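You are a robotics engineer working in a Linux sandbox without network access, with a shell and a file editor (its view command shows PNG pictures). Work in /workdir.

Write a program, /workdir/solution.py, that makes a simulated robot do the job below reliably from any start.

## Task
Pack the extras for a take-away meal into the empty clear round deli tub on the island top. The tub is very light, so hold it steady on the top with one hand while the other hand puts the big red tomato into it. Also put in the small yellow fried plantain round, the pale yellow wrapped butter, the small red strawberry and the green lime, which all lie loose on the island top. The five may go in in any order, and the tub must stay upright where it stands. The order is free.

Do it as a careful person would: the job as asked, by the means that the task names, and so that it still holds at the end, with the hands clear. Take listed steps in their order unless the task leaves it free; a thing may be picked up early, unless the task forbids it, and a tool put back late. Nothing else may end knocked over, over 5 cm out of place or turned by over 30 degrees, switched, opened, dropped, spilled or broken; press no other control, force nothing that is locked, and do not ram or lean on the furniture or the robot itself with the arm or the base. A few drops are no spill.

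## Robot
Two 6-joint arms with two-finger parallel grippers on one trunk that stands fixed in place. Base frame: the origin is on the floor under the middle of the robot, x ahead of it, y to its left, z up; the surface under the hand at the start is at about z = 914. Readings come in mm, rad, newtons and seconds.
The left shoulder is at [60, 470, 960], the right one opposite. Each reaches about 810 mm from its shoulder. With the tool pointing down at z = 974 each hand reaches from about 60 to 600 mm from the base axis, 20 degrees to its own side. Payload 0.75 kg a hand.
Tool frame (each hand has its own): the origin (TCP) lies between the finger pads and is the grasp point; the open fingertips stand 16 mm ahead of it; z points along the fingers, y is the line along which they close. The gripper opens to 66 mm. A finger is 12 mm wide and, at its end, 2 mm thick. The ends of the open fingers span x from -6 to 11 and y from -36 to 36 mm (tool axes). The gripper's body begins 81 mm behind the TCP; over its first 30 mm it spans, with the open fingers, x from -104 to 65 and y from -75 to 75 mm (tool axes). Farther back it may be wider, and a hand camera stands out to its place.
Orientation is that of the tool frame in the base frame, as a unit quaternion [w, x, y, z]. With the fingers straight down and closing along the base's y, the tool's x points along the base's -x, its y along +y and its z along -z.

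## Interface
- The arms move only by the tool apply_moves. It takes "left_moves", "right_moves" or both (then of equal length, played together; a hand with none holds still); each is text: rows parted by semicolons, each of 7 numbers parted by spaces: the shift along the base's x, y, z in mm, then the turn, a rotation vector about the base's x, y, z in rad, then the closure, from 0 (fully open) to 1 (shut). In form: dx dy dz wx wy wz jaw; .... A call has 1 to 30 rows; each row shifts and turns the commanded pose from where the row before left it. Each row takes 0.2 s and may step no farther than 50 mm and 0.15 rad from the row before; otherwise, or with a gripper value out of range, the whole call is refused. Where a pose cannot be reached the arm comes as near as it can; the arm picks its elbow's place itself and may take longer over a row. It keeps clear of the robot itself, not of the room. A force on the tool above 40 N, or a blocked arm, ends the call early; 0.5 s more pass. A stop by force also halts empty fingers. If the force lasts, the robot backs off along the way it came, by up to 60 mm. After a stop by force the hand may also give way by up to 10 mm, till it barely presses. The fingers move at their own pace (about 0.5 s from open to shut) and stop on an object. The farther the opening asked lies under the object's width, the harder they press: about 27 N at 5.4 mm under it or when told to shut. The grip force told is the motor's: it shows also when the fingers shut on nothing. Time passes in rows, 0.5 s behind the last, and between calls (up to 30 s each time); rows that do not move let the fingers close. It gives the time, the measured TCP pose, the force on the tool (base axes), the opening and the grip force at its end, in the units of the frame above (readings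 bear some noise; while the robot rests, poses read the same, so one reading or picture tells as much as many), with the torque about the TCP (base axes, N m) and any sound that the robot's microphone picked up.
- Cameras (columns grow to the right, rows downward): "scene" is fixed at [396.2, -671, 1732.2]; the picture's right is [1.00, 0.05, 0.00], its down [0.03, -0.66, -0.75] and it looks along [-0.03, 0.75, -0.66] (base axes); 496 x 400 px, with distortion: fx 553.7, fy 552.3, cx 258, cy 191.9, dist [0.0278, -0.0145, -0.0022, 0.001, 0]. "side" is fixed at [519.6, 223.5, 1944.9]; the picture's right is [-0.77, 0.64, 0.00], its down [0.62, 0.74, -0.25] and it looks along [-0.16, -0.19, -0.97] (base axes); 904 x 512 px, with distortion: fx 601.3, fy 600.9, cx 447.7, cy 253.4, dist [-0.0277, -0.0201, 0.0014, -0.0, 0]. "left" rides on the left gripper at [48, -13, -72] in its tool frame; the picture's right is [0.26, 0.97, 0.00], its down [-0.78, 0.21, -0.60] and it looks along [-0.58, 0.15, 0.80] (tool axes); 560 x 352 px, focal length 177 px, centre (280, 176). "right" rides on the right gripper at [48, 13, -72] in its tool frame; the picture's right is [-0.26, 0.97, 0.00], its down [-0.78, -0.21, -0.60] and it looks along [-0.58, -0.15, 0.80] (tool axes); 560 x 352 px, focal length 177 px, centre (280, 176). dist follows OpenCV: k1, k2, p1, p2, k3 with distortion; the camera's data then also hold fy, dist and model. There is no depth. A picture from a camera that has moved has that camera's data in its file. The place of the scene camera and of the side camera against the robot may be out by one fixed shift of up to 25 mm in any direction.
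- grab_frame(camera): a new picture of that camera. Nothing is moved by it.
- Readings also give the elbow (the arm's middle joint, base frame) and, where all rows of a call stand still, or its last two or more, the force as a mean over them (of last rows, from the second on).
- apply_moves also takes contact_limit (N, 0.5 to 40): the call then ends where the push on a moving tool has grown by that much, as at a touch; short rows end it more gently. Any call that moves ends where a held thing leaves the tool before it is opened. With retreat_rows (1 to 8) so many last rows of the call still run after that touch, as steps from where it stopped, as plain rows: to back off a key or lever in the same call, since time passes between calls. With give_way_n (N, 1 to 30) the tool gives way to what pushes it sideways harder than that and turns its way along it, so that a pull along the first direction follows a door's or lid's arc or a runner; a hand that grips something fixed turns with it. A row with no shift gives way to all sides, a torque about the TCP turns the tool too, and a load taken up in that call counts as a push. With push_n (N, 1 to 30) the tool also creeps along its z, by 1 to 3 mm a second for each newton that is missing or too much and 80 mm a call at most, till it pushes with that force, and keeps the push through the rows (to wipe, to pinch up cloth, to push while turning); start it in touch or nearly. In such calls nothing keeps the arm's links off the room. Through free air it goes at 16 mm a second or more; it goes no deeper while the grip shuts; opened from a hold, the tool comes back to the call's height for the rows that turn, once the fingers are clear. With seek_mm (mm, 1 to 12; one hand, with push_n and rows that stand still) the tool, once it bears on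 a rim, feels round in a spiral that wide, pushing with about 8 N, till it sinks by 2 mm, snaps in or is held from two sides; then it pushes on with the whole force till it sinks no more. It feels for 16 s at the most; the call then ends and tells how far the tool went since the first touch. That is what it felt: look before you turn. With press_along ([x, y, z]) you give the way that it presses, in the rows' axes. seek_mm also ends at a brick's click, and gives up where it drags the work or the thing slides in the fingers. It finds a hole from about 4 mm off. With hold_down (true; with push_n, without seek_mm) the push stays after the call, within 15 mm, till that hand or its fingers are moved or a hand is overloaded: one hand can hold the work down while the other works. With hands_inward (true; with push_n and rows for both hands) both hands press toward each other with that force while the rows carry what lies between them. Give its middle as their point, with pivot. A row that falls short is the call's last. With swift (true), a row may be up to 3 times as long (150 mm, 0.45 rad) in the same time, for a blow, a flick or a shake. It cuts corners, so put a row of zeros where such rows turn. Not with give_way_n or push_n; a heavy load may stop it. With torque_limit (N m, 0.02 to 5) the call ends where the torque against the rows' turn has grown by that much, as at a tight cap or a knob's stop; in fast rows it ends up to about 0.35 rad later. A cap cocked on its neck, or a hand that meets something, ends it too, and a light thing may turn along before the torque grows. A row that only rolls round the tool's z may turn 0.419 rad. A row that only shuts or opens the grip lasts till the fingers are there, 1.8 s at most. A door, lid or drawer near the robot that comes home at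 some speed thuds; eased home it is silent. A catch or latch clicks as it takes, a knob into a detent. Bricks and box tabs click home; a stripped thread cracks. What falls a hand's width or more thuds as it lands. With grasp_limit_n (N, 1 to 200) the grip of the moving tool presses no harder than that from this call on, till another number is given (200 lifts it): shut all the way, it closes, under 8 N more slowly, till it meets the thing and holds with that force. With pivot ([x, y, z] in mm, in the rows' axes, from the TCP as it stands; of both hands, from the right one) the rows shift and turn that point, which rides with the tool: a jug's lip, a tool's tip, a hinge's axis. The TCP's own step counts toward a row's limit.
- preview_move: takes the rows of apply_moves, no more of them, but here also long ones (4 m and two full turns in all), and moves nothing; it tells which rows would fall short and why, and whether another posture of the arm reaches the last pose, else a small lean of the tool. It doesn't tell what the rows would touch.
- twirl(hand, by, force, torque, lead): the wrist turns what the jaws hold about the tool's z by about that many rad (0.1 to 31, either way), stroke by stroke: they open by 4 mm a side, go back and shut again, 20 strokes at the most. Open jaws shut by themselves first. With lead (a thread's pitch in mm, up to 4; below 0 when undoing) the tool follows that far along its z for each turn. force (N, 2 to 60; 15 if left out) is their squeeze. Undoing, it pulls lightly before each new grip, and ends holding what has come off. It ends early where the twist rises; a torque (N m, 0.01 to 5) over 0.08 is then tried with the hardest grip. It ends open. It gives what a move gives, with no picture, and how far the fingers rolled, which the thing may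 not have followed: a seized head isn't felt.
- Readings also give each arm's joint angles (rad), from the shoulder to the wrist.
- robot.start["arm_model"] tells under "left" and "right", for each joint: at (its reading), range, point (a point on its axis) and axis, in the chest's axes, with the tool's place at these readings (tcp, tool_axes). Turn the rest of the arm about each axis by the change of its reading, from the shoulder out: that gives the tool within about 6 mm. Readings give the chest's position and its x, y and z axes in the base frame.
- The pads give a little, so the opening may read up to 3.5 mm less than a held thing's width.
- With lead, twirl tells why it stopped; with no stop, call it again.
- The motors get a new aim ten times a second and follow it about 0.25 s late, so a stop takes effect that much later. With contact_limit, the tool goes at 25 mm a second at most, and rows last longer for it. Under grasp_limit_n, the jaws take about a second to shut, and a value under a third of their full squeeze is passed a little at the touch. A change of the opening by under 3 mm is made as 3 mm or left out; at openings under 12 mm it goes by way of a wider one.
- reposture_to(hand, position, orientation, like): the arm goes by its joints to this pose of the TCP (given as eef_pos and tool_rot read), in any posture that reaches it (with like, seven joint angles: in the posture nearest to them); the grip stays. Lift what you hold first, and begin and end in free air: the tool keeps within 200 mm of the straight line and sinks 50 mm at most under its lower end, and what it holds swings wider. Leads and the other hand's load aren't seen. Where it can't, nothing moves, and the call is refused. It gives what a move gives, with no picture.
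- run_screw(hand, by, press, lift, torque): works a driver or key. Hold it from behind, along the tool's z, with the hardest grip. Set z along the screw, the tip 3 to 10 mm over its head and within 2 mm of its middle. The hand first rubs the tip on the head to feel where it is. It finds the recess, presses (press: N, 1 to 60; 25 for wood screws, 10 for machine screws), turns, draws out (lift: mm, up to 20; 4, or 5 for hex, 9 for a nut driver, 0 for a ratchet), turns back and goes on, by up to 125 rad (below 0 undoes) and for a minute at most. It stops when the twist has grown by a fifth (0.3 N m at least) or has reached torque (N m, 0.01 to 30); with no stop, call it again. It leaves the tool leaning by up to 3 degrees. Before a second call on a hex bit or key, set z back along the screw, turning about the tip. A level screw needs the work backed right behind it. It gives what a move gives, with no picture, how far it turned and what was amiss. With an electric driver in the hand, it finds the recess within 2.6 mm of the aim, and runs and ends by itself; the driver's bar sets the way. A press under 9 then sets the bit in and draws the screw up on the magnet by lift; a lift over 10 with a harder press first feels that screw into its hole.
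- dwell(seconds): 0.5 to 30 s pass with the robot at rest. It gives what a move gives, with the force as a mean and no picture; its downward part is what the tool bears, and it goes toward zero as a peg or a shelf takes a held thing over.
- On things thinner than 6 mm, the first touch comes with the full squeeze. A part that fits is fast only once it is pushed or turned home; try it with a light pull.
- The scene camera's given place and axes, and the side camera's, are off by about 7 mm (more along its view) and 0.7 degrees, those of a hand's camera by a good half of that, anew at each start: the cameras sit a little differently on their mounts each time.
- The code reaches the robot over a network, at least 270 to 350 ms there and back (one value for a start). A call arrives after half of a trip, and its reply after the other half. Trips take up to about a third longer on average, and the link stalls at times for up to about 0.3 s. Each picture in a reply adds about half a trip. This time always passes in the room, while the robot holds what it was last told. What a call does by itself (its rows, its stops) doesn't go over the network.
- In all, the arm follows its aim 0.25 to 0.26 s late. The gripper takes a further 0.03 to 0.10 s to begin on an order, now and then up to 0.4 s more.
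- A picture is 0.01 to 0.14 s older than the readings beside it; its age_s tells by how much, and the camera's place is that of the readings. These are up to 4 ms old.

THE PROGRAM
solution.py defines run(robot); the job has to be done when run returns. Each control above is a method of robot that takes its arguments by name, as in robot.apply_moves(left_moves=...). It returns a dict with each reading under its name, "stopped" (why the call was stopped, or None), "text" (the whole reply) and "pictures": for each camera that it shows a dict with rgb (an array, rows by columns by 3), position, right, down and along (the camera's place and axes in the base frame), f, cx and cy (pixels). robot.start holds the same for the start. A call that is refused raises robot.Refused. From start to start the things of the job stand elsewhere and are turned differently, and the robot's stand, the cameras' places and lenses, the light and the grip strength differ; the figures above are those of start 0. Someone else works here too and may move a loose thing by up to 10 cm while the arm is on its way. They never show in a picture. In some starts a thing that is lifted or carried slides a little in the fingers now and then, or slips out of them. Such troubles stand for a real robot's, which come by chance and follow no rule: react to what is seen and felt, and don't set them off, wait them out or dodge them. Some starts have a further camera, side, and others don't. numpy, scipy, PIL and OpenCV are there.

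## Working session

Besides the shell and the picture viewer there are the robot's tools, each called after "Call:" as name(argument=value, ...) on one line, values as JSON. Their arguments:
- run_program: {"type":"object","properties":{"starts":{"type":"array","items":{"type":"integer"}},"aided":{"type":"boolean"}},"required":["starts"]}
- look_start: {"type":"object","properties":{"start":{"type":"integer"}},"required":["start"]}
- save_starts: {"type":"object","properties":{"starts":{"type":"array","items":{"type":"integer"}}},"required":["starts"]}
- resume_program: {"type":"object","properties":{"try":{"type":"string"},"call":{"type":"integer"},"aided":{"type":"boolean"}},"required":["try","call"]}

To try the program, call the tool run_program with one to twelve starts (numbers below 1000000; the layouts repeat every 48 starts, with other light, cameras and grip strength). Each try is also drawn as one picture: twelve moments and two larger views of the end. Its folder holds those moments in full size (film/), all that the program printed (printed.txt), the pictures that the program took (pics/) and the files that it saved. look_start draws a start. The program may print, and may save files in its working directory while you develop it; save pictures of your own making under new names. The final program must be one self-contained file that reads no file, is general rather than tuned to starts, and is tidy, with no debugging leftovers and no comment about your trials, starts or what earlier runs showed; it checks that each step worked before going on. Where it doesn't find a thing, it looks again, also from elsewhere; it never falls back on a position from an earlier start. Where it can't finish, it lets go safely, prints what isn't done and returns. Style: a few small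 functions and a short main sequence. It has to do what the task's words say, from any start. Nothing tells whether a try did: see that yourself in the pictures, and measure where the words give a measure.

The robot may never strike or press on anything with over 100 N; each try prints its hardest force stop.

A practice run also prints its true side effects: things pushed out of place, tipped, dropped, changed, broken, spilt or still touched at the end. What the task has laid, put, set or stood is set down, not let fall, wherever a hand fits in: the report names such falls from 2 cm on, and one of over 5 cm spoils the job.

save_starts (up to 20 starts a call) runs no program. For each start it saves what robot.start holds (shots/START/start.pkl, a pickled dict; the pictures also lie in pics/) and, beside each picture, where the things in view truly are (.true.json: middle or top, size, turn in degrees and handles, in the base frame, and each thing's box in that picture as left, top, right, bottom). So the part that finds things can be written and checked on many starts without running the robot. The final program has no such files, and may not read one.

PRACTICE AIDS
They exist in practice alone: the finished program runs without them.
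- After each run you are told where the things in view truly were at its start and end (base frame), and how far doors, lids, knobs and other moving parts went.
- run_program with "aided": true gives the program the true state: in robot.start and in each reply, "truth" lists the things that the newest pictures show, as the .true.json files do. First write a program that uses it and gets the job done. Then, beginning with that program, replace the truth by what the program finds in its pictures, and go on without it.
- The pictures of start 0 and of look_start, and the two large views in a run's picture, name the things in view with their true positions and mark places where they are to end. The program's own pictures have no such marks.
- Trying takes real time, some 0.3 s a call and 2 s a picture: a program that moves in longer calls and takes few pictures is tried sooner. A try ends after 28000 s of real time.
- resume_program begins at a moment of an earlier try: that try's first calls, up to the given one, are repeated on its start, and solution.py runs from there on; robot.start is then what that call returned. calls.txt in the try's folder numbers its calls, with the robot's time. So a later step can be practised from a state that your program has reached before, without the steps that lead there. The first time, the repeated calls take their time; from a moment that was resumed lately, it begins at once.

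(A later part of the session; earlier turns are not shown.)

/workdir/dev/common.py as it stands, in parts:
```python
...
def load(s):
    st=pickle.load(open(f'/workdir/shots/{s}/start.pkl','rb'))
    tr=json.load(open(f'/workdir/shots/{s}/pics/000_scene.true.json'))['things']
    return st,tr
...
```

```bash
cd /workdir/dev; cat job.py; cat debug.py; cat pk2.py
```

```text
# ---------------------------------------------------------------- the job

class Job:
    """What is known of the top, and the steps of packing."""

    def __init__(self, robot):
        self.robot = robot
        self.arms = [Arm(robot, "left"), Arm(robot, "right")]
        self.foods = menu()
        self.tub = self.top = self.scene_pose = None
        self.steadied = False

    def other(self, arm):
        return self.arms[arm is self.arms[0]]

    def heights(self, without=None):
        loads = [without] + [arm.load for arm in self.arms]
        return relief(self.tub, [food for food in self.foods if food.frame is not None and food not in loads])

    # looking

    def scene(self):
        view = View(self.robot.grab_frame(camera="scene")["pictures"]["scene"])
        view.pose = self.scene_pose
        return view

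    def look(self, arm):
        view = arm.snap()
        if self.top.place(view, 50):
            arm.trust(view)
        return view

    def tour(self, top, shift=0):
        """Pictures from above the top by both hands, each with its matches and its place as read."""
        shots = []
        for arm in self.arms:
            for x, y, z, lean in ((270, 120, 1120, 0.15), (420, 160, 1110, 0.4), (290, 340, 1120, 0.15)):
                arm.move(pose([x + shift, (y - shift) * arm.outward, z], tool_axes([lean, -0.1 * arm.outward, -0.2 * arm.outward])))
                view = arm.snap()
                matches = top.place(view)
                if matches:
                    arm.trust(view)
                    shots.append((view, matches, (arm.read @ arm.mount)[:3, 3]))
            self.park(arm)
        if len(shots) < 2:
            raise Setback("the cameras do not show the island top")
        return zip(*shots)

    def survey(self):
        scene, rough = View(self.robot.start["pictures"]["scene"]), TopMap()
        rough.add(scene)
        views, matches, places = self.tour(rough)
        adjust(scene, views, matches, places)
        self.scene_pose, self.top = scene.pose, TopMap()
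        views = [scene, *views]
        for view in views:
            self.top.add(view)
        self.top.bare = rough.bare
        for arm in self.arms:
            arm.error[:3, 3] = 0
        self.find_all(views)

    def find_all(self, views):
        self.find_tub(views)
        for food in self.foods:
            if not food.packed:
                frame = food.spot(views, self.tub)
                food.frame = None if frame is None else food.fit(frame, views, ON_TOP)

    def find_tub(self, views):
        """Follow the tub; gives how far it has moved."""
        evidence = sum(tub_evidence(view, self.top) for view in views)
        x, y = np.ogrid[MAP_X:MAP_X + MAP_ROWS, MAP_Y:MAP_Y + MAP_COLS]
        if self.tub is not None:
            away = np.hypot(x - self.tub[0], y - self.tub[1])
            evidence = evidence - np.interp(away, [0, 4, 12, 120, 130], [0, 1, 4, 4, 50]) * np.sqrt(len(views))
        before, self.tub = self.tub, np.unravel_index(evidence.argmax(), evidence.shape) + np.array([MAP_X, MAP_Y], float)
        shift = self.tub - (self.tub if before is None else before)
        for food in self.foods:
            if food.packed:
                food.frame[:2, 3] += shift
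        return np.linalg.norm(shift)

    def follow(self, food, views):
        """Find a loose food again; gives how far it has moved."""
        before, frame = food.frame, food.spot(views, food.frame[:2, 3])
        if frame is None or food.agreement(frame, views) < food.agreement(before, views) + 0.15:
            frame = before
        food.frame = food.fit(pose([*frame[:2, 3], TOP + food.half[2]], before[:3, :3]), views, ON_TOP)
        if food.agreement(food.frame, views) < 0.4:
            raise Setback(f"the {food.name} is not where it was")
        return np.linalg.norm(food.frame[:3, 3] - before[:3, 3])

    # moving

    def clear(self, arm, frames, margin):
        """The height of the TCP from which the hand and its load clear all things at these poses."""
        points = np.vstack([hand_points(arm.width)] + ([skin(arm.load, arm.grip)] if arm.load else []))
        return (frames[..., 2, 3] + sunk(frames, points, widened(self.heights(), margin))).max() + margin

    def travel(self, arm, target):
        level = self.clear(arm, np.array([arm.pose, *arm.path(arm.pose, target, 15)]), 15)
        arm.move(*(raised(frame, max(level - frame[2, 3], 0)) for frame in (arm.pose, target)))

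    def park(self, arm):
        place = pose([290, 420 * arm.outward, 1130], tool_axes([0.3, 0, 0]))
        if np.linalg.norm(arm.pose[:3, 3] - place[:3, 3]) > 20:
            arm.move(raised(arm.pose, max(1080 - arm.pose[2, 3], 0)), place, pace=45)

    def lower(self, arm, target):
        arm.move(raised(target, 22), pace=20)
        arm.move(target, pace=8)

    def let_go(self, arm):
        """Open a little, rise and open fully. Fingers that jam against the tub's wall first go higher."""
        width = min(arm.width + 6, 66)
        for _ in range(3):
            arm.open_to(width)
            if arm.width > width - 1.5:
                break
            arm.open_to(0)
            arm.move(raised(arm.pose, 8), pace=4)
        if arm.load:
            arm.load.frame, arm.load = arm.pose @ arm.grip, None
        arm.move(raised(arm.pose, 30), pace=10)
        arm.move(raised(arm.pose, 45))
        arm.open_to(66)

    # steps

    def pick(self, arm, food):
        self.park(self.other(arm))
        for _ in range(4):
            grasp, cost = plan_grasp(arm, food, self.heights(food))
            if cost > HOPELESS:
                raise Setback(f"the {food.name} is out of reach")
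            self.travel(arm, raised(grasp, 60))
            if self.follow(food, [self.look(arm), self.scene()]) < 12:
                break
        self.lower(arm, plan_grasp(arm, food, self.heights(food), grasp)[0])
        arm.open_to(0)
        arm.load, arm.grip = food, np.linalg.inv(arm.pose) @ food.frame
        arm.grip[1, 3] = 0
        self.check_grip(arm)
        arm.move(raised(arm.pose, 30), pace=12)
        self.check_grip(arm)

    def check_grip(self, arm):
        if not 0.6 < arm.width / (2 * arm.load.half[0]) < 1.35:
            raise Setback(f"the {arm.load.name} is not in the hand")

    def set_down(self, arm):
        place = plan_handover(arm, self.other(arm), self.heights(), self.top.bare)
        self.travel(arm, raised(place, 25))
        self.look(arm)
        self.lower(arm, place)
        self.let_go(arm)

    def lowering(self, arm, food):
        grip = arm.grip if arm.load else pose(food.in_hand, tool_axes([0, 0, np.pi / 2]))
        return Lowering(arm, food, grip, self.tub, self.heights(food))

    def steady(self, holder, arm):
        """Take hold of the tub, out of the other hand's way; gives the hold."""
        self.travel(arm, pose([self.tub[0] - 80, self.tub[1] + 230 * arm.outward, 1000], tool_axes([0.15, -0.15 * arm.outward, 0])))
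        for _ in range(3):
            before, (hold, width), cost = self.tub, *plan_hold(holder, self.lowering(arm, arm.load))
            if cost > HOPELESS + 60:
                raise Setback("the other hand can't hold the tub")
            holder.open_to(max(width, 30))
            self.travel(holder, raised(hold, 45))
            if self.find_tub([self.look(holder), self.scene()]) < 10:
                break
        hold[:2, 3] += self.tub - before
        if width < 66:
            self.lower(holder, hold)
            holder.open_to(0)
        else:
            self.lower(holder, raised(hold, 3))
            holder.send([np.zeros(6)] * 10, push_n=2, press_along=[0, 0, -1], hold_down=True)
        return holder.pose, width

    def put_in(self, arm, hold=None):
        food = arm.load
        for _ in range(3):
            release, cost = self.lowering(arm, food).best(hold)
            self.travel(arm, raised(release, self.clear(arm, release, 15) - release[2, 3]))
            views = [self.look(arm)]
            if hold or self.find_tub(views + [self.scene()]) < 10:
                break
        self.check_grip(arm)
        self.lower(arm, self.lowering(arm, food).best(hold, release)[0])
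        self.let_go(arm)

    def check_packed(self, arm, food):
        axes = arm.within_reach(pose([*self.tub, 1080], tool_axes([0.2, -0.15 * arm.outward, -0.5 * arm.outward])))[:3, :3]
        self.travel(arm, pose(np.r_[self.tub, RIM] - axes @ (arm.mount[:3, 3] + [-25, 0, 160]), axes))
        views = [self.look(arm), self.scene()]
        food.packed = True
        self.find_tub(views)
        for inside in self.foods:
            if inside is food or inside.packed and inside.name != "strawberry":
                inside.frame = inside.fit(inside.frame, views, IN_TUB)
        food.packed = food.agreement(food.frame, views) > 0.3 and np.linalg.norm(food.frame[:2, 3] - self.tub) < RIM_RADIUS - 8
        if not food.packed:
            raise Setback(f"the {food.name} did not stay in the tub")

    def pack(self, food):
        reaches = {arm: plan_grasp(arm, food, self.heights(food))[1] < HOPELESS for arm in self.arms}
        arm = min(self.arms, key=lambda arm: self.lowering(arm, food).best()[1] + 8 * (not reaches[arm]))
        partner = self.other(arm)
        if not reaches[arm]:
            self.pick(partner, food)
            self.set_down(partner)
        self.pick(arm, food)
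        if food.name == "tomato":
            self.put_in(arm, self.steady(partner, arm))
            self.park(arm)
            partner.open_to(max(partner.width, 20))
            self.let_go(partner)
            self.check_packed(partner, food)
        else:
            self.put_in(arm)
            self.check_packed(arm, food)


def run(robot):
    job = Job(robot)
    job.survey()
    for food in job.foods:
        job.pack(food)
    for arm in job.arms:
        job.park(arm)


# ================================================================ development only
import pickle as _pickle, time as _time, traceback as _tb, functools as _ft
np.set_printoptions(precision=1, suppress=True, linewidth=220)
_CALLS = []
_T, _LOG, _S = {}, [], dict(calls=0, t=0, job=None)


class _Robot:
    def __init__(s, robot):
        s._r = robot; s.start = robot.start; s.Refused = robot.Refused; s._note(robot.start)

    def _note(s, reply):
        for t in reply.get("truth") or []:
            for key in ("deli tub", "tomato", "strawberry", "butter", "lime", "plantain"):
                if key in t["name"]: _T[key] = t
        _S["t"] = reply.get("time_s", _S["t"])

    def __getattr__(s, name):
        def call(**k):
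            _S["calls"] += 1
            reply = getattr(s._r, name)(**k); s._note(reply)
            _CALLS.append((name, k, {a: b for a, b in reply.items() if a not in ("pictures", "truth")}, dict(_T)))
            if name == "grab_frame" and k["camera"] != "scene" and _S["job"]:
                arm = [a for a in _S["job"].arms if a.side == k["camera"]][0]
                _S["creep"] = np.array(reply["pictures"][arm.side]["position"]) - (arm.read @ _S.setdefault("m" + arm.side, _S["m0"][arm.side]))[:3, 3]
            if reply.get("stopped"): _say("STOPPED", reply["stopped"])
            for line in reply.get("text", "").split("\n"):
                if any(w in line.lower() for w in ("short", "sound", "thud", "heard", "itself")): _say("TEXT", line[:200])
            return reply
        return call


def _say(*a): print("[%3d %3.0fs]" % (_S["calls"], _S["t"]), *a, flush=True)


def _state(job):
    tub = np.array(_T["deli tub"]["centre"][:2]) if _T else None
    if job.tub is None: return
    out = "tub %s" % job.tub + ("" if tub is None else " err %s tilt %s" % (job.tub - tub, _T["deli tub"]["tilt"]))
    for f in job.foods:
        if f.frame is None: out += " | %s None" % f.name[:4]; continue
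        out += " | %s " % f.name[:4]
        if f.packed: out += "IN%s" % np.round(f.frame[:3, 3] - [*job.tub, TOP])
        if f.name in _T:
            c = np.array(_T[f.name]["centre"])
            out += ("true%s" % (c - [*tub, TOP])) if f.packed else "e%s" % np.round(f.frame[:3, 3] - c)
        elif not f.packed: out += "%s" % np.round(f.frame[:3, 3])
    _say(out)


def _wrap(cls, name, before=None, after=None):
    plain = getattr(cls, name)

    @_ft.wraps(plain)
    def call(*a, **k):
        if before: before(*a, **k)
        result = plain(*a, **k)
        if after: after(result, *a, **k)
        return result
    setattr(cls, name, call)


def _names(a): return [getattr(x, "side", None) or getattr(x, "name", "") for x in a]


def _keep(view, tag):
    job = _S["job"]
    _LOG.append(dict(tag=tag, call=_S["calls"], rgb=cv2.imencode(".png", view.rgb)[1], lens=view.lens, view=view, truth=dict(_T),
                     hands=[(a.pose, a.width, a.load and a.load.name, a.grip, a.mount) for a in job.arms] if job else None,
                     foods={f.name: (None if f.frame is None else f.frame.copy(), f.packed) for f in job.foods} if job else None,
                     tub=job and job.tub))


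def _settle():
    for entry in _LOG:
        if "view" in entry: entry["pose"] = entry.pop("view").pose


_wrap(Job, "__init__", after=lambda r, job, robot: _S.update(job=job, m0={a.side: np.linalg.inv(a.read) @ View(robot.start["pictures"][a.side]).pose for a in job.arms}))
for _n in ("pack", "pick", "set_down", "steady", "put_in", "check_packed", "recover"):
    if hasattr(Job, _n): _wrap(Job, _n, before=lambda job, *a, n=_n, **k: (_settle(), _say("==" if n in ("pack", "recover") else "--", n, *_names(a))))
for _n in ("find_all", "check_packed"):
    _wrap(Job, _n, after=lambda r, job, *a: _state(job))
_wrap(Job, "scene", after=lambda v, job: _keep(v, "scene"))
_wrap(Arm, "snap", after=lambda v, arm: _keep(v, arm.side))
_wrap(Job, "survey", before=lambda job: _keep(View(job.robot.start["pictures"]["scene"]), "first"),
      after=lambda r, job: _S.update(top=(np.float16(job.top.grey), np.float16(job.top.weight), job.top.bare, job.scene_pose)))
_wrap(TopMap, "place", after=lambda r, top, view, *a: None if r else _say("NOT PLACED"))
_wrap(Arm, "trust", before=lambda arm, view: _S.update(e=arm.error),
      after=lambda r, arm, view: _say("   look", arm.side, "jump", arm.error[:3, 3] - _S["e"][:3, 3], np.degrees(turn_of(_S["e"][:3, :3].T @ arm.error[:3, :3])), "creep", _S.get("creep")))
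_wrap(Job, "lower", after=lambda r, job, arm, target, *a, **k: _say("   lowered", arm.side, target[:3, 3] - [*job.tub, TOP], "ang", np.degrees(tool_angles(target[:3, :3])).round(), "err", arm.pose[:3, 3] - target[:3, 3], np.degrees(turn_of(arm.pose[:3, :3] @ target[:3, :3].T)), "F", arm.reply[arm.side + "_contact_force"],
      *(["load", (arm.pose @ arm.grip)[:3, 3] - [*job.tub, TOP], "true", np.array(_T[arm.load.name]["centre"]) - [*_T["deli tub"]["centre"][:2], TOP] if _T else ""] if arm.load else [])))
_wrap(Arm, "open_to", after=lambda r, arm, w: w < 66 and _say("   jaw", arm.side, "%.1f" % w, "->", arm.width, arm.reply[arm.side + "_grasp_force"]))
_wrap(Job, "follow", after=lambda r, job, f, views: _say("   follow", f.name, "moved %.1f agree %.2f" % (r, f.agreement(f.frame, views)), f.frame[:3, 3] - (_T[f.name]["centre"] if _T else 0)))
_wrap(Job, "find_tub", after=lambda r, job, views: _say("   tub moved %.1f" % r, job.tub - (_T["deli tub"]["centre"][:2] if _T else 0), "tilt", _T and _T["deli tub"]["tilt"],
      ["%.1f/%.1f" % (e[tuple(np.int32(job.tub - [MAP_X, MAP_Y]))], e.max()) for e in _S.pop("ev")]))
_plain_evidence = tub_evidence


def tub_evidence(*a):
    e = _plain_evidence(*a); _S.setdefault("ev", []).append(e); return e


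_plain_run = run


def run(robot):
    t0 = _time.time()
    try:
        _plain_run(_Robot(robot))
    except Exception:
        print(_tb.format_exc())
    _settle()
    _say("end; cpu %.0f real %.0f" % (_time.process_time(), _time.time() - t0))
    _pickle.dump((_LOG, _S.get("top")), open("log.pkl", "wb"))
    _pickle.dump((robot.start, _CALLS), open("calls.pkl", "wb"))

_wrap(Arm, "move", after=lambda r, arm, *t, **k: k.get("pace", 30) <= 20 and _say("     moved err", arm.pose[:3, 3] - t[-1][:3, 3], "slack", arm.slack))
exec(open('pk.py').read().split("if __name__")[0])
# small DEM with friction
INERT=dict(T=300,B=380,L=200,P=150,S=70)
def dem(names,C,R,mu,steps=450,mem=None):
    n=len(names); V=np.zeros((n,6)); m=np.array([MASS[k]/40 for k in names]); I=m*np.array([INERT[k] for k in names]); g=0.012; K=0.12
    mem={} if mem is None else mem
    for it in range(steps):
        P=[SH[k]@r.T for k,r in zip(names,R)]
        S=[np.float32(p)@D.T for p in P]; hi=[s.max(0)+D@c for s,c in zip(S,C)]; lo=[s.min(0)+D@c for s,c in zip(S,C)]
        F=np.zeros((n,6)); F[:,2]=-g*m; con=[]
        for i in range(n):
            W=P[i]+C[i]; r=np.hypot(W[:,0],W[:,1])+1e-9
            d=np.where(W[:,2]<78,r-rad(W[:,2]),r-52-(W[:,2]-78)*1.0)
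            if d.max()>0:
                sec=np.int32((np.arctan2(W[:,1],W[:,0])+np.pi)/(np.pi/4))
                for s in set(sec[d>0]):
                    k=np.where(sec==s,d,-1).argmax(); nn=np.r_[-W[k,:2]/r[k],.15 if W[k,2]<78 else 1.]; ln=np.linalg.norm(nn)
                    con.append(((i,'w',s),i,-1,W[k],nn/ln,d[k]/ln))
            d=5-W[:,2]
            if d.max()>0:
                w=np.maximum(d,0); con.append(((i,'f'),i,-1,w@W/w.sum(),np.array([0,0,1.]),d.max()))
            for j in range(i):
                o=hi[j]-lo[i]; k=o.argmin()
                if o[k]>0:
                    wi=np.exp(-(S[i][:,k]-S[i][:,k].min())/.7); wj=np.exp((S[j][:,k]-S[j][:,k].max())/.7)
                    pi=wi@P[i]/wi.sum()+C[i]; pj=wj@P[j]/wj.sum()+C[j]
                    p=pj if names[i]=='P' else pi if names[j]=='P' else (pi+pj)/2
                    con.append(((i,j),i,j,p,np.float64(D[k]),o[k]))
        new={}
        for key,i,j,p,nn,d in con:
            v=V[i,:3]+cr(V[i,3:],p-C[i]); me=m[i]
            if j>=0: v=v-V[j,:3]-cr(V[j,3:],p-C[j]); me=min(me,m[j])
            me=max(min(me,1),.4); vn=v@nn; fn=max(K*me*d-0.25*me*vn,0); vt=v-vn*nn
            s=mem.get(key,0)+vt; s=s-(s@nn)*nn; ft=-0.3*K*me*s-0.06*me*vt; l=np.linalg.norm(ft)
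            if l>mu*fn: ft*=mu*fn/l; s=-ft/(0.3*K*me)
            new[key]=s; f=fn*nn+ft
            F[i,:3]+=f; F[i,3:]+=cr(p-C[i],f)
            if j>=0: F[j,:3]-=f; F[j,3:]-=cr(p-C[j],f)
        mem=new
        V=0.995*V+np.c_[F[:,:3]/m[:,None],F[:,3:]/I[:,None]]; V[:,3:]*=0.99
        for i in range(n): C[i]=C[i]+V[i,:3]; R[i]=Rt.from_rotvec(V[i,3:]).as_matrix()@R[i]
        if it>80 and np.abs(V*[1,1,1,20,20,20]).max()<0.006: break
    return mem
def cr(a,b): return np.array([a[1]*b[2]-a[2]*b[1],a[2]*b[0]-a[0]*b[2],a[0]*b[1]-a[1]*b[0]])
UPD=D[:,2]>0.02
def rest(k,r,xy,names,C,R):
    P=SH[k]@r.T; W=P[:,:2]+xy; rr=np.hypot(*W.T)
    z=(np.interp(rr,[41,52,60],[5,78,86])-P[:,2]).max(); lo=(P@D.T).min(0)+D[:,:2]@xy
    for kk,c,q in zip(names,C,R):
        hi=HI[kk]
        if (hi[~UPD&(D[:,2]>-.02)]-lo[~UPD&(D[:,2]>-.02)]).min()>0: z=max(z,((hi-lo)[UPD]/D[UPD,2]).min())
    return z
LOW=dict(S=32,P=36,L=42,T=64,B=55)
def trial(order,rng,mu,ttilt=0,noise=2.0):
    global HI
    names,C,R=[],[],[]; mem={}
    for k in order:
        HI={kk:(SH[kk]@q.T@D.T).max(0)+D@c for kk,c,q in zip(names,C,R)}
        best=None
        for a in rng.uniform(0,1)+np.arange(24)*np.pi/12:
            u=np.array([np.cos(a),np.sin(a)]); r=Rt.from_rotvec([0,0,a+np.pi/2]).as_matrix()
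            if k=='T': r=r@Rt.from_rotvec([np.radians(ttilt),0,0]).as_matrix()
            ext=((SH[k]@r.T)[:,:2]@u).max()
            for rr in np.array([40,43,46,49,52])-ext:
                z=rest(k,r,u*rr,names,C,R); c=max(z,LOW[k]-12)-0.5*rr+rng.normal()*1.0
                if best is None or c<best[0]: best=(c,u*rr,r)
        xy=best[1]+rng.normal(size=2)*noise; r=Rt.from_rotvec(rng.normal(size=3)*.15).as_matrix()@best[2]
        z=max(rest(k,r,xy,names,C,R)+4,LOW[k])
        names.append(k); C.append(np.r_[xy,z]); R.append(r); mem=dem(names,C,R,mu,mem=mem)
    return max(c[2] for c in C),show(names,C,R)
if __name__=='__main__':
    mu=float(sys.argv[1]); N=int(sys.argv[2])
    for spec in sys.argv[3:]:
        order,t=spec[:5],int(spec[5:] or 0); rng=np.random.default_rng(0); t0=time.time()
        out=sorted(trial(order,rng,mu,t) for _ in range(N))
        print(spec,'mu',mu,np.array([o[0] for o in out]),'%.0fs'%(time.time()-t0)); print('     ',out[1][1]); print('     ',out[N//2][1],flush=True)
```

```bash
cd /workdir/dev; cat pk.py; cat d5.py; cat lg.py; cat p1.py
```

```text
import numpy as np, sys, time
from scipy.spatial.transform import Rotation as Rt
np.set_printoptions(precision=0,suppress=True,linewidth=200)
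def fib(n):
    z=np.linspace(-1,1,n+2)[1:-1]; a=2.39996*np.arange(n); r=np.sqrt(1-z*z); return np.c_[r*np.cos(a),r*np.sin(a),z]
U=fib(200)
def sq(h,p): return U/(np.abs(U)**p).sum(1)[:,None]**(1/p)*h
def tomato():
    r=np.hypot(U[:,0],U[:,1]); P=U/((r**2.5+np.abs(U[:,2])**2.5)**(1/2.5))[:,None]*[29.3,28.5,24.5]
    P[:,:2]*=(1+0.08*np.minimum(P[:,2]-6,0)/24)[:,None]; return P
def butter():
    P=sq(np.array([37,24.5,31]),2.15); P[:,:2]*=(1-0.10*np.maximum(P[:,2]+8,0)/31)[:,None]; return P
a=np.arange(8)*np.pi/4; b=np.arange(12)*np.pi/6
SH=dict(T=tomato(),B=butter(),L=U*[21.5,24.5,20.5],P=np.array([[19*np.cos(t),19*np.sin(t),z] for t in a for z in (-14,14)]),
  S=np.array([[r*np.cos(t),r*np.sin(t),z] for t in b for r,z in((10,-13),(13,-6),(12,3),(7,10),(2,13))]))
MASS=dict(T=90,B=50,L=45,P=25,S=10)
D=np.float32(fib(1500))
def rad(z): return 41+(np.minimum(z,78)-5)*11/73
WALL=np.array([[np.cos(t),np.sin(t),0] for t in np.arange(24)*np.pi/12])
RING=np.r_[[np.r_[52*w[:2],78] for w in np.array([[np.cos(t),np.sin(t),0] for t in np.arange(72)*np.pi/36])]]
def relax(names,C,R,iters=500,g=0.02,free=None,lock=(),weights=None,noise=0.0,rng=None):
    C=[c.copy() for c in C]; R=[r.copy() for r in R]; n=len(names); V=np.zeros((n,6))
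    for it in range(iters):
        P=[SH[k]@r.T for k,r in zip(names,R)]
        S=[np.float32(p)@D.T for p in P]; hi=[s.max(0)+D@c for s,c in zip(S,C)]; lo=[s.min(0)+D@c for s,c in zip(S,C)]
        F=np.zeros((n,6)); pen=0
        for i in range(n):
            F[i,2]-=g*(weights(names[i],C[i][2]) if weights else MASS[names[i]]/40)
            W=P[i]+C[i]; r=np.hypot(W[:,0],W[:,1])+1e-9
            d=np.where(W[:,2]<80,r-rad(W[:,2]),np.minimum(r-52-(W[:,2]-80)*1.0,9)); m=d>0
            if m.any():
                nn=np.c_[-W[m,:2]/r[m,None],np.where(W[m,2]<80,.15,1.)]; f=nn*(d[m]*d[m].max()/d[m].sum())[:,None]
                F[i,:3]+=f.sum(0); F[i,3:]+=np.cross(P[i][m],f).sum(0); pen=max(pen,d.max())
            d=5-W[:,2]; m=d>0
            if m.any():
                f=np.outer(d[m]*d[m].max()/d[m].sum(),[0,0,1]); F[i,:3]+=f.sum(0); F[i,3:]+=np.cross(P[i][m],f).sum(0)
            for j in range(i):
                o=hi[j]-lo[i]; k=o.argmin()
                if o[k]>0:
                    f=D[k]*o[k]; pi=P[i][S[i][:,k].argmin()]; pj=P[j][S[j][:,k].argmax()]; pen=max(pen,o[k])
                    F[i,:3]+=f; F[i,3:]+=np.cross(pi,f); F[j,:3]-=f; F[j,3:]-=np.cross(pj,f)
        V=0.85*V+0.15*F*[1,1,1,1/400,1/400,1/400]
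        if noise: V+=noise*(1-it/iters)*rng.normal(size=V.shape)*[1,1,1,.05,.05,.05]
        for i in range(n):
            C[i]=C[i]+V[i,:3]
            if names[i] not in lock: R[i]=Rt.from_rotvec(V[i,3:]).as_matrix()@R[i]
    return C,R,pen
def show(names,C,R): return ' '.join('%s%s/%d,%d'%(k,c,np.degrees(np.arccos(abs(r[2,2]))),np.degrees(np.arcsin(abs(r[2,0])))) for k,c,r in sorted(zip(names,C,R),key=lambda e:e[1][2]))
if __name__=='__main__':
    rng=np.random.default_rng(int(sys.argv[1])); t0=time.time(); out=[]
    while time.time()-t0<float(sys.argv[2]):
        names=list('TBLPS'); C=[np.r_[rng.uniform(-20,20,2),rng.uniform(20,75)] for k in names]
        R=[Rt.random(random_state=rng).as_matrix() if rng.random()<.5 else Rt.from_rotvec([0,0,rng.uniform(0,7)]).as_matrix() for k in names]
        C,R,pen=relax(names,C,R,700,0.25,weights=lambda k,z:np.clip(np.exp((z-65)/15),0.2,2),noise=0.05,rng=rng)
        out.append((max(c[2] for c in C),pen,show(names,C,R)))
    out.sort()
    print(len(out),np.percentile([o[0] for o in out],[10,25,50,75,90]))
    for o in out[:22]: print('%.0f %.1f %s'%o)
import pickle,sys,numpy as np
for run in sys.argv[1:]:
    start,C=pickle.load(open(f'/workdir/runs/{run}/calls.pkl','rb'))
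    last={}
    print(run)
    for i,(name,k,rep,T) in enumerate(C):
        tub=np.array(T['deli tub']['centre'])
        for n,t in T.items():
            c=np.array(t['centre'])-([0,0,0] if n=='deli tub' else [tub[0],tub[1],914])
            if n!='deli tub' and (np.hypot(*c[:2])>50): continue
            key=(tuple(t['centre']),t['yaw'],t['tilt'])
            if n not in last or np.abs(np.subtract(key[0],last[n][0])).max()>1 or abs(key[1]-last[n][1])>3 or abs(key[2]-last[n][2])>3:
                print('  %3d %-10s'%(i+1,n),c,'yaw',t['yaw'],'tilt',t['tilt'],t['foot_top_z']); last[n]=key
exec(open('/workdir/dev/core.py').read()+open('/workdir/dev/find.py').read()+open('/workdir/dev/plan.py').read())
import pickle,time,glob,sys
np.set_printoptions(precision=1,suppress=True,linewidth=200)
def loadlog(run):
    d=glob.glob(f'/workdir/runs/{run}*')[0]
    log,(grey,weight,bare,sp)=pickle.load(open(d+'/log.pkl','rb'))
    top=TopMap(); top.grey,top.weight,top.bare=np.float32(grey),np.float32(weight),bare; top.known=np.float32(top.weight>0)
    top.veins=(blurred(top.grey,top.known,1.2)-blurred(top.grey,top.known,6))*top.known
    for e in log:
        if e['tag']=='first': e['pose']=sp
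    return log,top
def mk(e):
    K,P=e['lens'],e['pose']
    return View(dict(rgb=cv2.imdecode(e['rgb'],1),f=K[0,0],fy=K[1,1],cx=K[0,2]+.5,cy=K[1,2]+.5,position=P[:3,3],right=P[:3,0],down=P[:3,1],along=P[:3,2]))
def montage(ims,nc,name='/tmp/m.png'):
    H=max(i.shape[0] for i in ims); W=max(i.shape[1] for i in ims)
    ims=[np.pad(i,((0,H-i.shape[0]),(0,W-i.shape[1]),(0,0))) for i in ims]
    while len(ims)%nc: ims.append(ims[0]*0)
    cv2.imwrite(name,np.vstack([np.hstack(ims[i:i+nc]) for i in range(0,len(ims),nc)])[:,:,::-1])
exec(open('core.py').read()+open('find.py').read()+open('plan.py').read())
from common import load
import sys,time
np.set_printoptions(precision=2,suppress=True,linewidth=200)
class R: pass
def setup(s):
    st,tr=load(s); r=R(); r.start=st
    arms=[Arm(r,'left'),Arm(r,'right')]
    foods=menu()
    import json,glob
    T={}
    for fn in glob.glob(f'/workdir/shots/{s}/pics/*.true.json'):
        for t in json.load(open(fn))['things']: T[t['name']]=t
    for f in foods:
        t=[t for n,t in T.items() if f.name in n][0]
        f.frame=pose([*t['centre'][:2],TOP+f.half[2]],turn(np.radians(t['yaw']+90)*UP))
    return arms,foods,np.array(T['empty deli tub']['centre'][:2])
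if __name__=='__main__':
  for s in map(int,sys.argv[1:]):
    arms,foods,tub=setup(s)
    print('start',s,[int(np.linalg.norm(tub-a.shoulder[:2])) for a in arms])
    f=foods[1]; H=relief(tub,foods[2:])
    for a in arms:
        if np.linalg.norm(tub-a.shoulder[:2])>700: continue
        low=Lowering(a,f,pose(f.in_hand,np.eye(3)),tub,H); b=arms[a is arms[0]]
        hold,c=plan_hold(b,low); tool,c2=low.best(hold)
        print('  ',a.side,'free %.1f held %.1f'%(low.best()[1],c2),hold[1],tool_angles(hold[0][:3,:3]),hold[0][:3,3]-[*tub,TOP],'strain',b.strain(hold[0][None]),'put',tool_angles(tool[:3,:3]),(tool@low.grip)[:3,3]-[*tub,TOP])
```

```bash
cd /workdir; cat runs/012_start2/printed.txt | cut -c1-260 | head -150; ls runs/013_start8 runs/013_start8/film; python3 -c "
import json;print(json.dumps(json.load(open('shots/2/pics/000_scene.true.json')),indent=0)[:3000])" 2>/dev/null | tr -d '\n'
```

```text
[  2   2s]    look left jump [-23.3   2.2   3. ] [-2.3 -0.2 -1.6] creep [-0.4  0.3 -0.2]
[  4   6s]    look left jump [ 2.7  0.9 -1.3] [-0.   1.1  0.5] creep [ 0.7 -0.5 -0.1]
[  6   9s]    look left jump [-7.   3.7  2.7] [ 0.1  0.6 -0.4] creep [-0.5  0.8  0.7]
[  9  14s]    look right jump [-25.2  -1.3   2.4] [ 0.2 -1.7 -0.4] creep [-0.5 -0.5 -0.3]
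[ 11  17s]    look right jump [6.  2.8 0.4] [ 0.3  0.2 -0. ] creep [ 1.1 -0.3  0.4]
[ 13  21s]    look right jump [-3.5 -6.6 -0.2] [ 0.6  0.6 -0. ] creep [-0.5 -0.3 -0.2]
[ 14  24s]    tub moved 0.0 [-2.  1.] tilt 0 ['5.8/6.4', '5.2/5.2', '2.9/3.1', '2.7/4.2', '-0.2/3.1', '3.4/4.4', '4.9/5.0']
[ 14  24s] tub [442.  73.] err [-2.  1.] tilt 0 | stra e[-0.  1. -1.] | toma e[-1.  1.  1.] | butt e[-1.  0. -8.] | lime e[-2.  0.  1.] | plan e[-2. -1.  1.]
[ 14  24s] == pack strawberry
[ 14  24s] -- pick right strawberry
[ 17  35s]    look right jump [0.5 2.  0.3] [-0.3 -0.2  0.3] creep [ 0.4  0.  -0.2]
[ 18  35s]    follow strawberry moved 0.8 agree 0.80 [-0.7  0.8 -1.1]
[ 19  38s]      moved err [ 1.8 -0.7  2.6] slack [-1.  1. -1.  1.  1. -1.]
[ 20  40s]      moved err [ 0.4 -1.4 -3.8] slack [-0.3 -1.   1.   1.  -1.   1. ]
[ 20  40s]    lowered right [ 101.8 -221.2   21.7] ang [7. 0. 0.] err [ 0.4 -1.4 -3.8] [-0.1 -0.   0.3] F [29.4, 20.3, 5.8]
[ 21  44s]    jaw right 0.0 -> 25.1 3.4
[ 22  45s]      moved err [-1.   0.1  3.2] slack [-0.3  1.  -1.   1.   1.  -0.9]
[ 22  45s] -- set_down right
[ 24  49s]    look right jump [-2.4  0.3 -0.8] [-0.6 -0.3  0.1] creep [0.3 0.5 0.4]
[ 25  51s]      moved err [-0.1  3.8  2.8] slack [ 0.8  0.6  1.   1.  -1.   1. ]
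[ 26  52s]      moved err [-1.6  1.2 -2.7] slack [ 0.2 -1.   1.  -0.  -1.   1. ]
[ 26  52s]    lowered right [-125.4  -35.9   21. ] ang [ 7.  0. -0.] err [-1.6  1.2 -2.7] [0.  0.2 0.3] F [13.7, 31.5, 6.3] load [-127.7  -34.6   11.8] true [-127.  -34.   14.]
[ 27  54s]    jaw right 31.1 -> 31.0 0.1
[ 28  56s]      moved err [-0.6 -0.9  0.7] slack [ 0.2  1.  -1.  -0.1  1.  -1. ]
[ 30  58s] -- pick left strawberry
[ 33  66s]    look left jump [ 1.9  1.2 -0. ] [ 0.1 -1.8  0.2] creep [ 0.2 -0.9  0.2]
[ 34  66s]    follow strawberry moved 1.5 agree 0.89 [-1.7 -0.5 -1.6]
[ 35  70s]      moved err [ 1.5 -1.1 -0.1] slack [-1.  1.  1.  1. -1. -1.]
[ 36  71s]      moved err [-1.   2.6 -2.7] slack [-0.3  1.   1.   0.7 -1.  -0.2]
[ 36  71s]    lowered left [-125.1  -35.5   21.1] ang [-1.  0.  0.] err [-1.   2.6 -2.7] [ 0.3  0.2 -0.1] F [4.6, -6.3, 5.2]
[ 37  76s]    jaw left 0.0 -> 25.5 2.5
[ 38  78s]      moved err [ 1.  -0.1  1.2] slack [-0.3 -1.  -1.   0.5  1.   1. ]
[ 38  78s] -- put_in left
[ 40  80s]    look left jump [-0.9  0.7 -2.8] [ 0.1  1.1 -0.2] creep [ 0.4 -0.6 -1.6]
[ 41  80s]    tub moved 2.0 [0. 1.] tilt 0 ['8.9/9.6', '6.6/6.6']
[ 42  85s]      moved err [-4.1 -0.1 -5.9] slack [ 1.  1.  1. -1. -1. -1.]
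[ 43  87s]      moved err [ 0.1  0.4 -2.2] slack [-0.6  0.4  1.  -1.  -1.  -1. ]
[ 43  87s]    lowered left [ 6.8 -3.3 33.3] ang [  4.  -2. -30.] err [ 0.1  0.4 -2.2] [ 0.5 -0.1 -0.3] F [13.4, -14.7, 5.9] load [ 7.7 -3.3 24.7] true [ 9. -2. 30.]
[ 44  88s]    jaw left 30.6 -> 30.8 0.0
[ 45  90s]      moved err [ 1.8 -1.6  8.9] slack [-0.6  1.  -1.  -1.   1.  -0.9]
[ 47  92s] -- check_packed left strawberry
[ 49  94s]    look left jump [-0.8  1.3  1.8] [-0.1  0.7 -0.1] creep [-0.1  0.1  0.5]
[ 50  94s]    tub moved 3.0 [0. 0.] tilt 0 ['11.2/11.3', '7.1/7.5']
[ 50  94s] tub [447.  73.] err [0. 0.] tilt 0 | stra IN[ 8. -2. 13.]true[ 9. -2. 17.] | toma e[-1.  1.  1.] | butt e[-1.  0. -8.] | lime e[-2.  0.  1.] | plan e[-2. -1.  1.]
[ 50  94s] == pack tomato
[ 50  94s] -- pick left tomato
[ 52 101s]    look left jump [-2.5  0.8  1.3] [-0.  -0.3  0.4] creep [-0.5  0.9 -0.5]
[ 53 101s]    follow tomato moved 0.9 agree 0.83 [-0.3  1.1  0.9]
[ 54 104s]      moved err [-1.6  2.8 -0.9] slack [-1.  1.  1.  1. -1. -1.]
[ 55 106s]      moved err [ 1.3 -0.5  1.3] slack [ 0.3  1.   1.   1.  -1.  -0.8]
[ 55 106s]    lowered left [-71.8 265.1  37.9] ang [-0. -0.  0.] err [ 1.3 -0.5  1.3] [-0.   0.1  0. ] F [3.0, -1.0, 6.8]
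[ 56 108s]    jaw left 0.0 -> 55.0 4.5
[ 57 109s]      moved err [-1.3  0.  -0.1] slack [ 0.3 -1.  -1.   0.6  1.   0.3]
[ 57 109s] -- steady right left
   hold [np.float64(68.0), np.float64(76.5)]
[ 59 116s]    jaw right 30.0 -> 30.4 0.0
[ 61 122s]    look right jump [-1.2  2.  -0.3] [-0.5  1.1 -0.4] creep [ 0.4 -0.   0.2]
[ 62 122s]    tub moved 1.4 [-1.  1.] tilt 0 ['3.3/3.9', '7.3/7.3']
[ 63 125s]      moved err [ 0.2  0.1 -2.8] slack [ 1.  1.  1.  1. -1. -1.]
[ 64 127s]      moved err [-1.7  1.2 -0.3] slack [-0.  1.  1.  1. -1. -1.]
[ 64 127s]    lowered right [ 46.1 -28.2  80.9] ang [  25.   57. -123.] err [-1.7  1.2 -0.3] [ 0.4 -0.1 -0. ] F [3.8, 3.6, 6.4]
[ 65 130s]    jaw right 0.0 -> 3.7 6.8
[ 65 130s] -- put_in left 
[ 67 134s]    look left jump [ 2.5 -1.8 -3.2] [ 1.9  1.7 -0.1] creep [-0.2  0.2  0.4]
[ 68 137s]      moved err [ 0.9 -0.3 -6. ] slack [ 1. -1.  1. -1. -1. -1.]
[ 69 138s]      moved err [-0.1 -0.9  4.1] slack [ 1. -1.  1.  1. -1. -1.]
[ 69 138s]    lowered left [-4.2 -7.1 71.8] ang [  0. -25. -80.] err [-0.1 -0.9  4.1] [-0.6 -0.6  0.1] F [19.7, -15.6, 4.0] load [ -4.5 -11.3  63.8] true [-5. -5. 61.]
[ 70 140s]    jaw left 60.8 -> 60.7 0.0
[ 71 141s]      moved err [-0.3 -0.8  1.9] slack [ 1. -1. -1. -1.  1.  1.]
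[ 75 150s]    jaw right 20.0 -> 19.6 0.1
[ 76 151s]    jaw right 25.6 -> 25.5 0.0
[ 77 152s]      moved err [ 1.5  1.3 -1.5] slack [-0. -1. -1. -1.  1.  1.]
[ 79 155s] -- check_packed right tomato
[ 81 162s]    look right jump [ 0.4 -1.4  1.4] [ 0.8 -0.4 -0.6] creep [-0.2 -0.2  0.2]
[ 82 162s]    tub moved 5.0 [-1.  0.] tilt 0 ['7.0/7.0', '6.8/7.4']
[ 82 162s] tub [443.  70.] err [-1.  0.] tilt 0 | stra IN[ 8. -2. 13.]true[28. -2. 19.] | toma IN[-12.  -2.  35.]true[-15.  -2.  29.] | butt e[-1.  0. -8.] | lime e[-2.  0.  1.] | plan e[-2. -1.  1.]
[ 82 162s] == pack butter
[ 82 162s] -- pick left butter
[ 85 173s]    look left jump [ 2.2 -1.3  1.2] [-1.6 -1.2  0.2] creep [-0. -1. -0.]
[ 86 173s]    follow butter moved 2.2 agree 0.84 [-0.1  0.2 -6.2]
[ 87 176s]      moved err [ 0.4 -0.1  4.9] slack [ 1.  1. -1. -1.  1.  1.]
[ 88 178s]      moved err [ -3.2   1.8 -13.1] slack [ 0.7  0.4  1.   0.1 -1.   1. ]
[ 88 178s]    lowered left [-100.9 -138.9   34.8] ang [ 11. -11. -46.] err [ -3.2   1.8 -13.1] [0.9 0.8 0.2] F [6.7, -14.7, 3.1]
[ 89 181s]    jaw left 0.0 -> 44.7 9.7
[ 90 182s]      moved err [ 1.5 -2.4  7.8] slack [ 0.7  1.  -1.   0.6  1.  -1. ]
[ 90 182s] -- put_in left
[ 92 188s]    look left jump [-2.7  1.7 -0.9] [ 0.8 -3.1 -0.9] creep [ 0.3  0.7 -0.3]
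[ 93 188s]    tub moved 1.0 [-2.  0.] tilt 0 ['7.9/7.9', '-0.2/6.6']
[ 94 192s]      moved err [-0.3 -1.5 -7.1] slack [-1. -1.  1.  1. -1. -1.]
[ 95 193s]      moved err [-1.1 -0.7  3. ] slack [-1. -1.  1.  1. -1. -1.]
[ 95 193s]    lowered left [14.   2.9 77.2] ang [-10. -22.  55.] err [-1.1 -0.7  3. ] [-0.3  0.1  0. ] F [26.1, -20.0, 6.4] load [16.6  7.5 79. ] true [16.  9. 85.]
[ 96 199s]    jaw left 50.4 -> 50.6 0.1
[ 97 200s]      moved err [-0.8  2.2  4.8] slack [-1.  1. -1.  1.  1.  1.]
[ 99 203s] -- check_packed left butter
[101 208s]    look left jump [-0.2  0.7  0.6] [-0.9  3.1  0. ] creep [-0.2 -0.2 -0.4]
[102 208s]    tub moved 5.0 [0. 1.] tilt 0 ['9.8/9.8', '4.0/5.9']
[102 208s] tub [446.  73.] err [0. 1.] tilt 0 | stra IN[ 8. -2. 13.]true[28. -3. 19.] | toma IN[-17.  -3.  32.]true[-15.  -2.  29.] | butt IN[13.  8. 85.]true[16.  8. 81.] | lime e[-2.  0.  1.] | plan e[-2. -1.  1.]
[102 208s] == pack lime
[102 208s] -- pick right lime
[105 218s]    look right jump [ 4.5 -1.5 -0.3] [ 0.4 -0.4  0.9] creep [ 0.9  0.5 -0.3]
[106 218s]    follow lime moved 0.8 agree 0.82 [-1.9 -0.3  0.7]
[107 221s]      moved err [-1.7  0.8 -2.8] slack [ 0.3  1.   1.   1.  -1.  -1. ]
[108 222s]      moved err [ 0.5 -1.3 -0.9] slack [ 0.5  1.   1.  -1.  -1.   0.7]
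[108 222s]    lowered right [  18.7 -284.3   27.7] ang [-0. -0.  0.] err [ 0.5 -1.3 -0.9] [-0.2 -0.2 -0.2] F [5.0, 1.8, 7.7]
[109 225s]    jaw right 0.0 -> 42.0 4.7
[110 226s]      moved err [ 0.5  0.6 -0.7] slack [ 0.5 -1.  -1.  -1.   1.   1. ]
[110 226s] -- put_in right
[112 230s]    look right jump [-4.5  2.6  1.5] [-1.2  0.  -0.4] creep [0.5 0.4 0.9]
[113 230s]    tub moved 2.0 [-2.  1.] tilt 0 ['8.8/8.8', '2.7/4.3']
[114 234s]      moved err [ 0.2 -0.9 -8.3] slack [-1. -1.  1.  1. -1. -1.]
[115 235s]      moved err [ 2.1 -1.   0.2] slack [-0.3 -1.   1.  -1.  -1.   1. ]
[115 235s]    lowered right [-31.8  -2.7 111.7] ang [ 34.  19. -10.] err [ 2.1 -1.   0.2] [-0.1 -0.  -0.4] F [17.2, 32.5, 7.3] load [-29.3  -1.9 107.8] true [-28.  -3. 107.]
[116 236s]    jaw right 48.0 -> 48.0 0.0
[117 238s]      moved err [-0.6 -1.1  5. ] slack [-0.3  1.  -1.   1.   1.  -1. ]
[119 241s] -- check_packed right lime
[121 244s]    look right jump [ 0.1 -1.  -1.7] [ 0.8  0.4 -0.5] creep [-0.3 -0.3 -0.2]
[122 244s]    tub moved 2.2 [-1. -1.] tilt 0 ['6.9/7.2', '3.6/3.9']
[122 244s] tub [446.  72.] err [-1. -1.] tilt 0 | stra IN[ 8. -2. 13.]true[28. -4. 19.] | toma IN[-7.  2. 44.]true[-15.  -4.  29.] | butt IN[15.  4. 70.]true[24.  5. 73.] | lime IN[-31.   3.  76.]true[-29.   2.  76.] | plan e[-2. -1.  1.]
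[122 244s] == pack plantain
[122 244s] -- pick right plantain
[124 250s]    look right jump [-1.7 -0.6 -1.9] [0.4 0.1 0.4] creep [-0.8  0.2 -1.1]
[125 250s]    follow plantain moved 0.6 agree 0.85 [-1.8 -1.1  0.2]
[126 253s]      moved err [-2.2  0.9  0.6] slack [-0.5  1.  -1.   1.   1.  -1. ]
[127 255s]      moved err [ 0.2  0.7 -0.9] slack [-1. -1.  1. -1. -1.  1.]
[127 255s]    lowered right [-157.1   50.4   23.1] ang [15. 17. 49.] err [ 0.2  0.7 -0.9] [-0.3  0.2  0. ] F [10.7, 30.6, 4.2]
[128 258s]    jaw right 0.0 -> 35.0 9.6
[129 259s]      moved err [ 0.6 -0.1  1.8] slack [-1.   1.  -1.   0.2  1.  -1. ]
[129 259s] -- put_in right
[131 266s]    look right jump [2.4 0.  1.6] [-1.7  0.1  0.3] creep [ 0.3 -0.7  0. ]
[132 266s]    tub moved 2.0 [-1.  1.] tilt 0 ['2.8/3.3', '2.4/3.6']
[133 270s]      moved err [ 1.9  0.8 -9.7] slack [-1. -1.  1.  1. -1. -1.]
[134 271s]      moved err [ 0.9 -1.1  1. ] slack [-1. -1.  1.  1. -1. -1.]
[134 271s]    lowered right [ -6.8 -35.7  94. ] ang [ 15.  26. -87.] err [ 0.9 -1.1  1. ] [ 0.2  0.3 -0.1] F [21.3, 28.0, 7.3] load [ -4.7 -34.1  90.9] true [ -5. -33.  89.]
[135 273s]    jaw right 41.0 -> 40.9 0.0
[136 274s]      moved err [-0.7 -0.3  3.7] slack [-1.   1.  -1.  -0.6  1.   1. ]
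[138 278s] -- check_packed right plantain
[140 283s]    look right jump [-0.7  0.8  0.4] [ 1.4 -0.3 -1. ] creep [ 0.3 -0.4 -0.2]
[141 283s]    tub moved 1.0 [0. 1.] tilt 0 ['3.7/4.6', '2.2/3.7']
[141 283s] tub [447.  74.] err [0. 1.] tilt 0 | stra IN[ 8. -2. 13.]true[28. -4. 19.] | toma IN[-4.  4. 57.]true[-15.  -4.  29.] | butt IN[11.  2. 72.]true[24.  5. 73.] | lime IN[-30.   2.  78.]true[-29.   2.  76.] | plan IN[ -4. -33.  86.]true[ -4. -33.  86.]
[142 289s] end; cpu 45 real 548
runs/013_start8:
calls.pkl
calls.txt
film
film.png
log.pkl
pics
printed.txt
solution.py

runs/013_start8/film:
00_0s.png
01_24s.png
02_50s.png
03_68s.png
04_86s.png
05_104s.png
06_135s.png
07_160s.png
08_184s.png
09_204s.png
10_237s.png
11_256s.png
{"time_s": 0.0,"things": [{"name": "empty deli tub","centre": [444.0,72.0,953.0],"size": [112.0,112.0,78.0],"yaw": 37.0,"tilt": 0,"foot_top_z": [914.0,992.0],"box": [210,223,271,289]},{"name": "tomato","centre": [374.0,337.0,938.0],"size": [60.0,58.0,51.0],"yaw": -173.0,"tilt": 7,"foot_top_z": [908.0,968.0],"box": [361,310,396,345]},{"name": "fried plantain round","centre": [292.0,125.0,928.0],"size": [38.0,38.0,28.0],"yaw": 158.0,"tilt": 0,"foot_top_z": [914.0,942.0],"box": [303,218,321,238]},{"name": "wrapped butter","centre": [343.0,-70.0,945.0],"size": [75.0,50.0,62.0],"yaw": -46.0,"tilt": 0,"foot_top_z": [914.0,976.0],"box": [207,175,243,203]},{"name": "hulled strawberry","centre": [544.0,-149.0,927.0],"size": [27.0,27.0,27.0],"yaw": 125.0,"tilt": 0,"foot_top_z": [914.0,941.0],"box": [123,226,136,240]},{"name": "lime","centre": [465.0,-211.0,933.0],"size": [45.0,53.0,45.0],"yaw": 51.0,"tilt": 40,"foot_top_z": [895.0,971.0],"box": [129,178,150,200]},{"name": "lid","centre": [633.0,-343.0,1113.0],"size": [37.0,37.0,16.0],"yaw": -170.0,"tilt": 0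,"foot_top_z": [1105.0,1121.0],"box": [-7,141,6,163]},{"name": "lunch box drawer","centre": [423.0,85.0,768.0],"handles": [[242.0,85.0,790.0]],"moves": "slides","axis": [-1.0,0.0,0.0],"now": 0.0,"shut_open": [0.0,298.0]},{"name": "lid","centre": [548.0,-425.0,1032.0],"size": [106.0,106.0,10.0],"yaw": 180.0,"tilt": 0,"foot_top_z": [1027.0,1037.0],"box": [1,111,55,153]}]}
```

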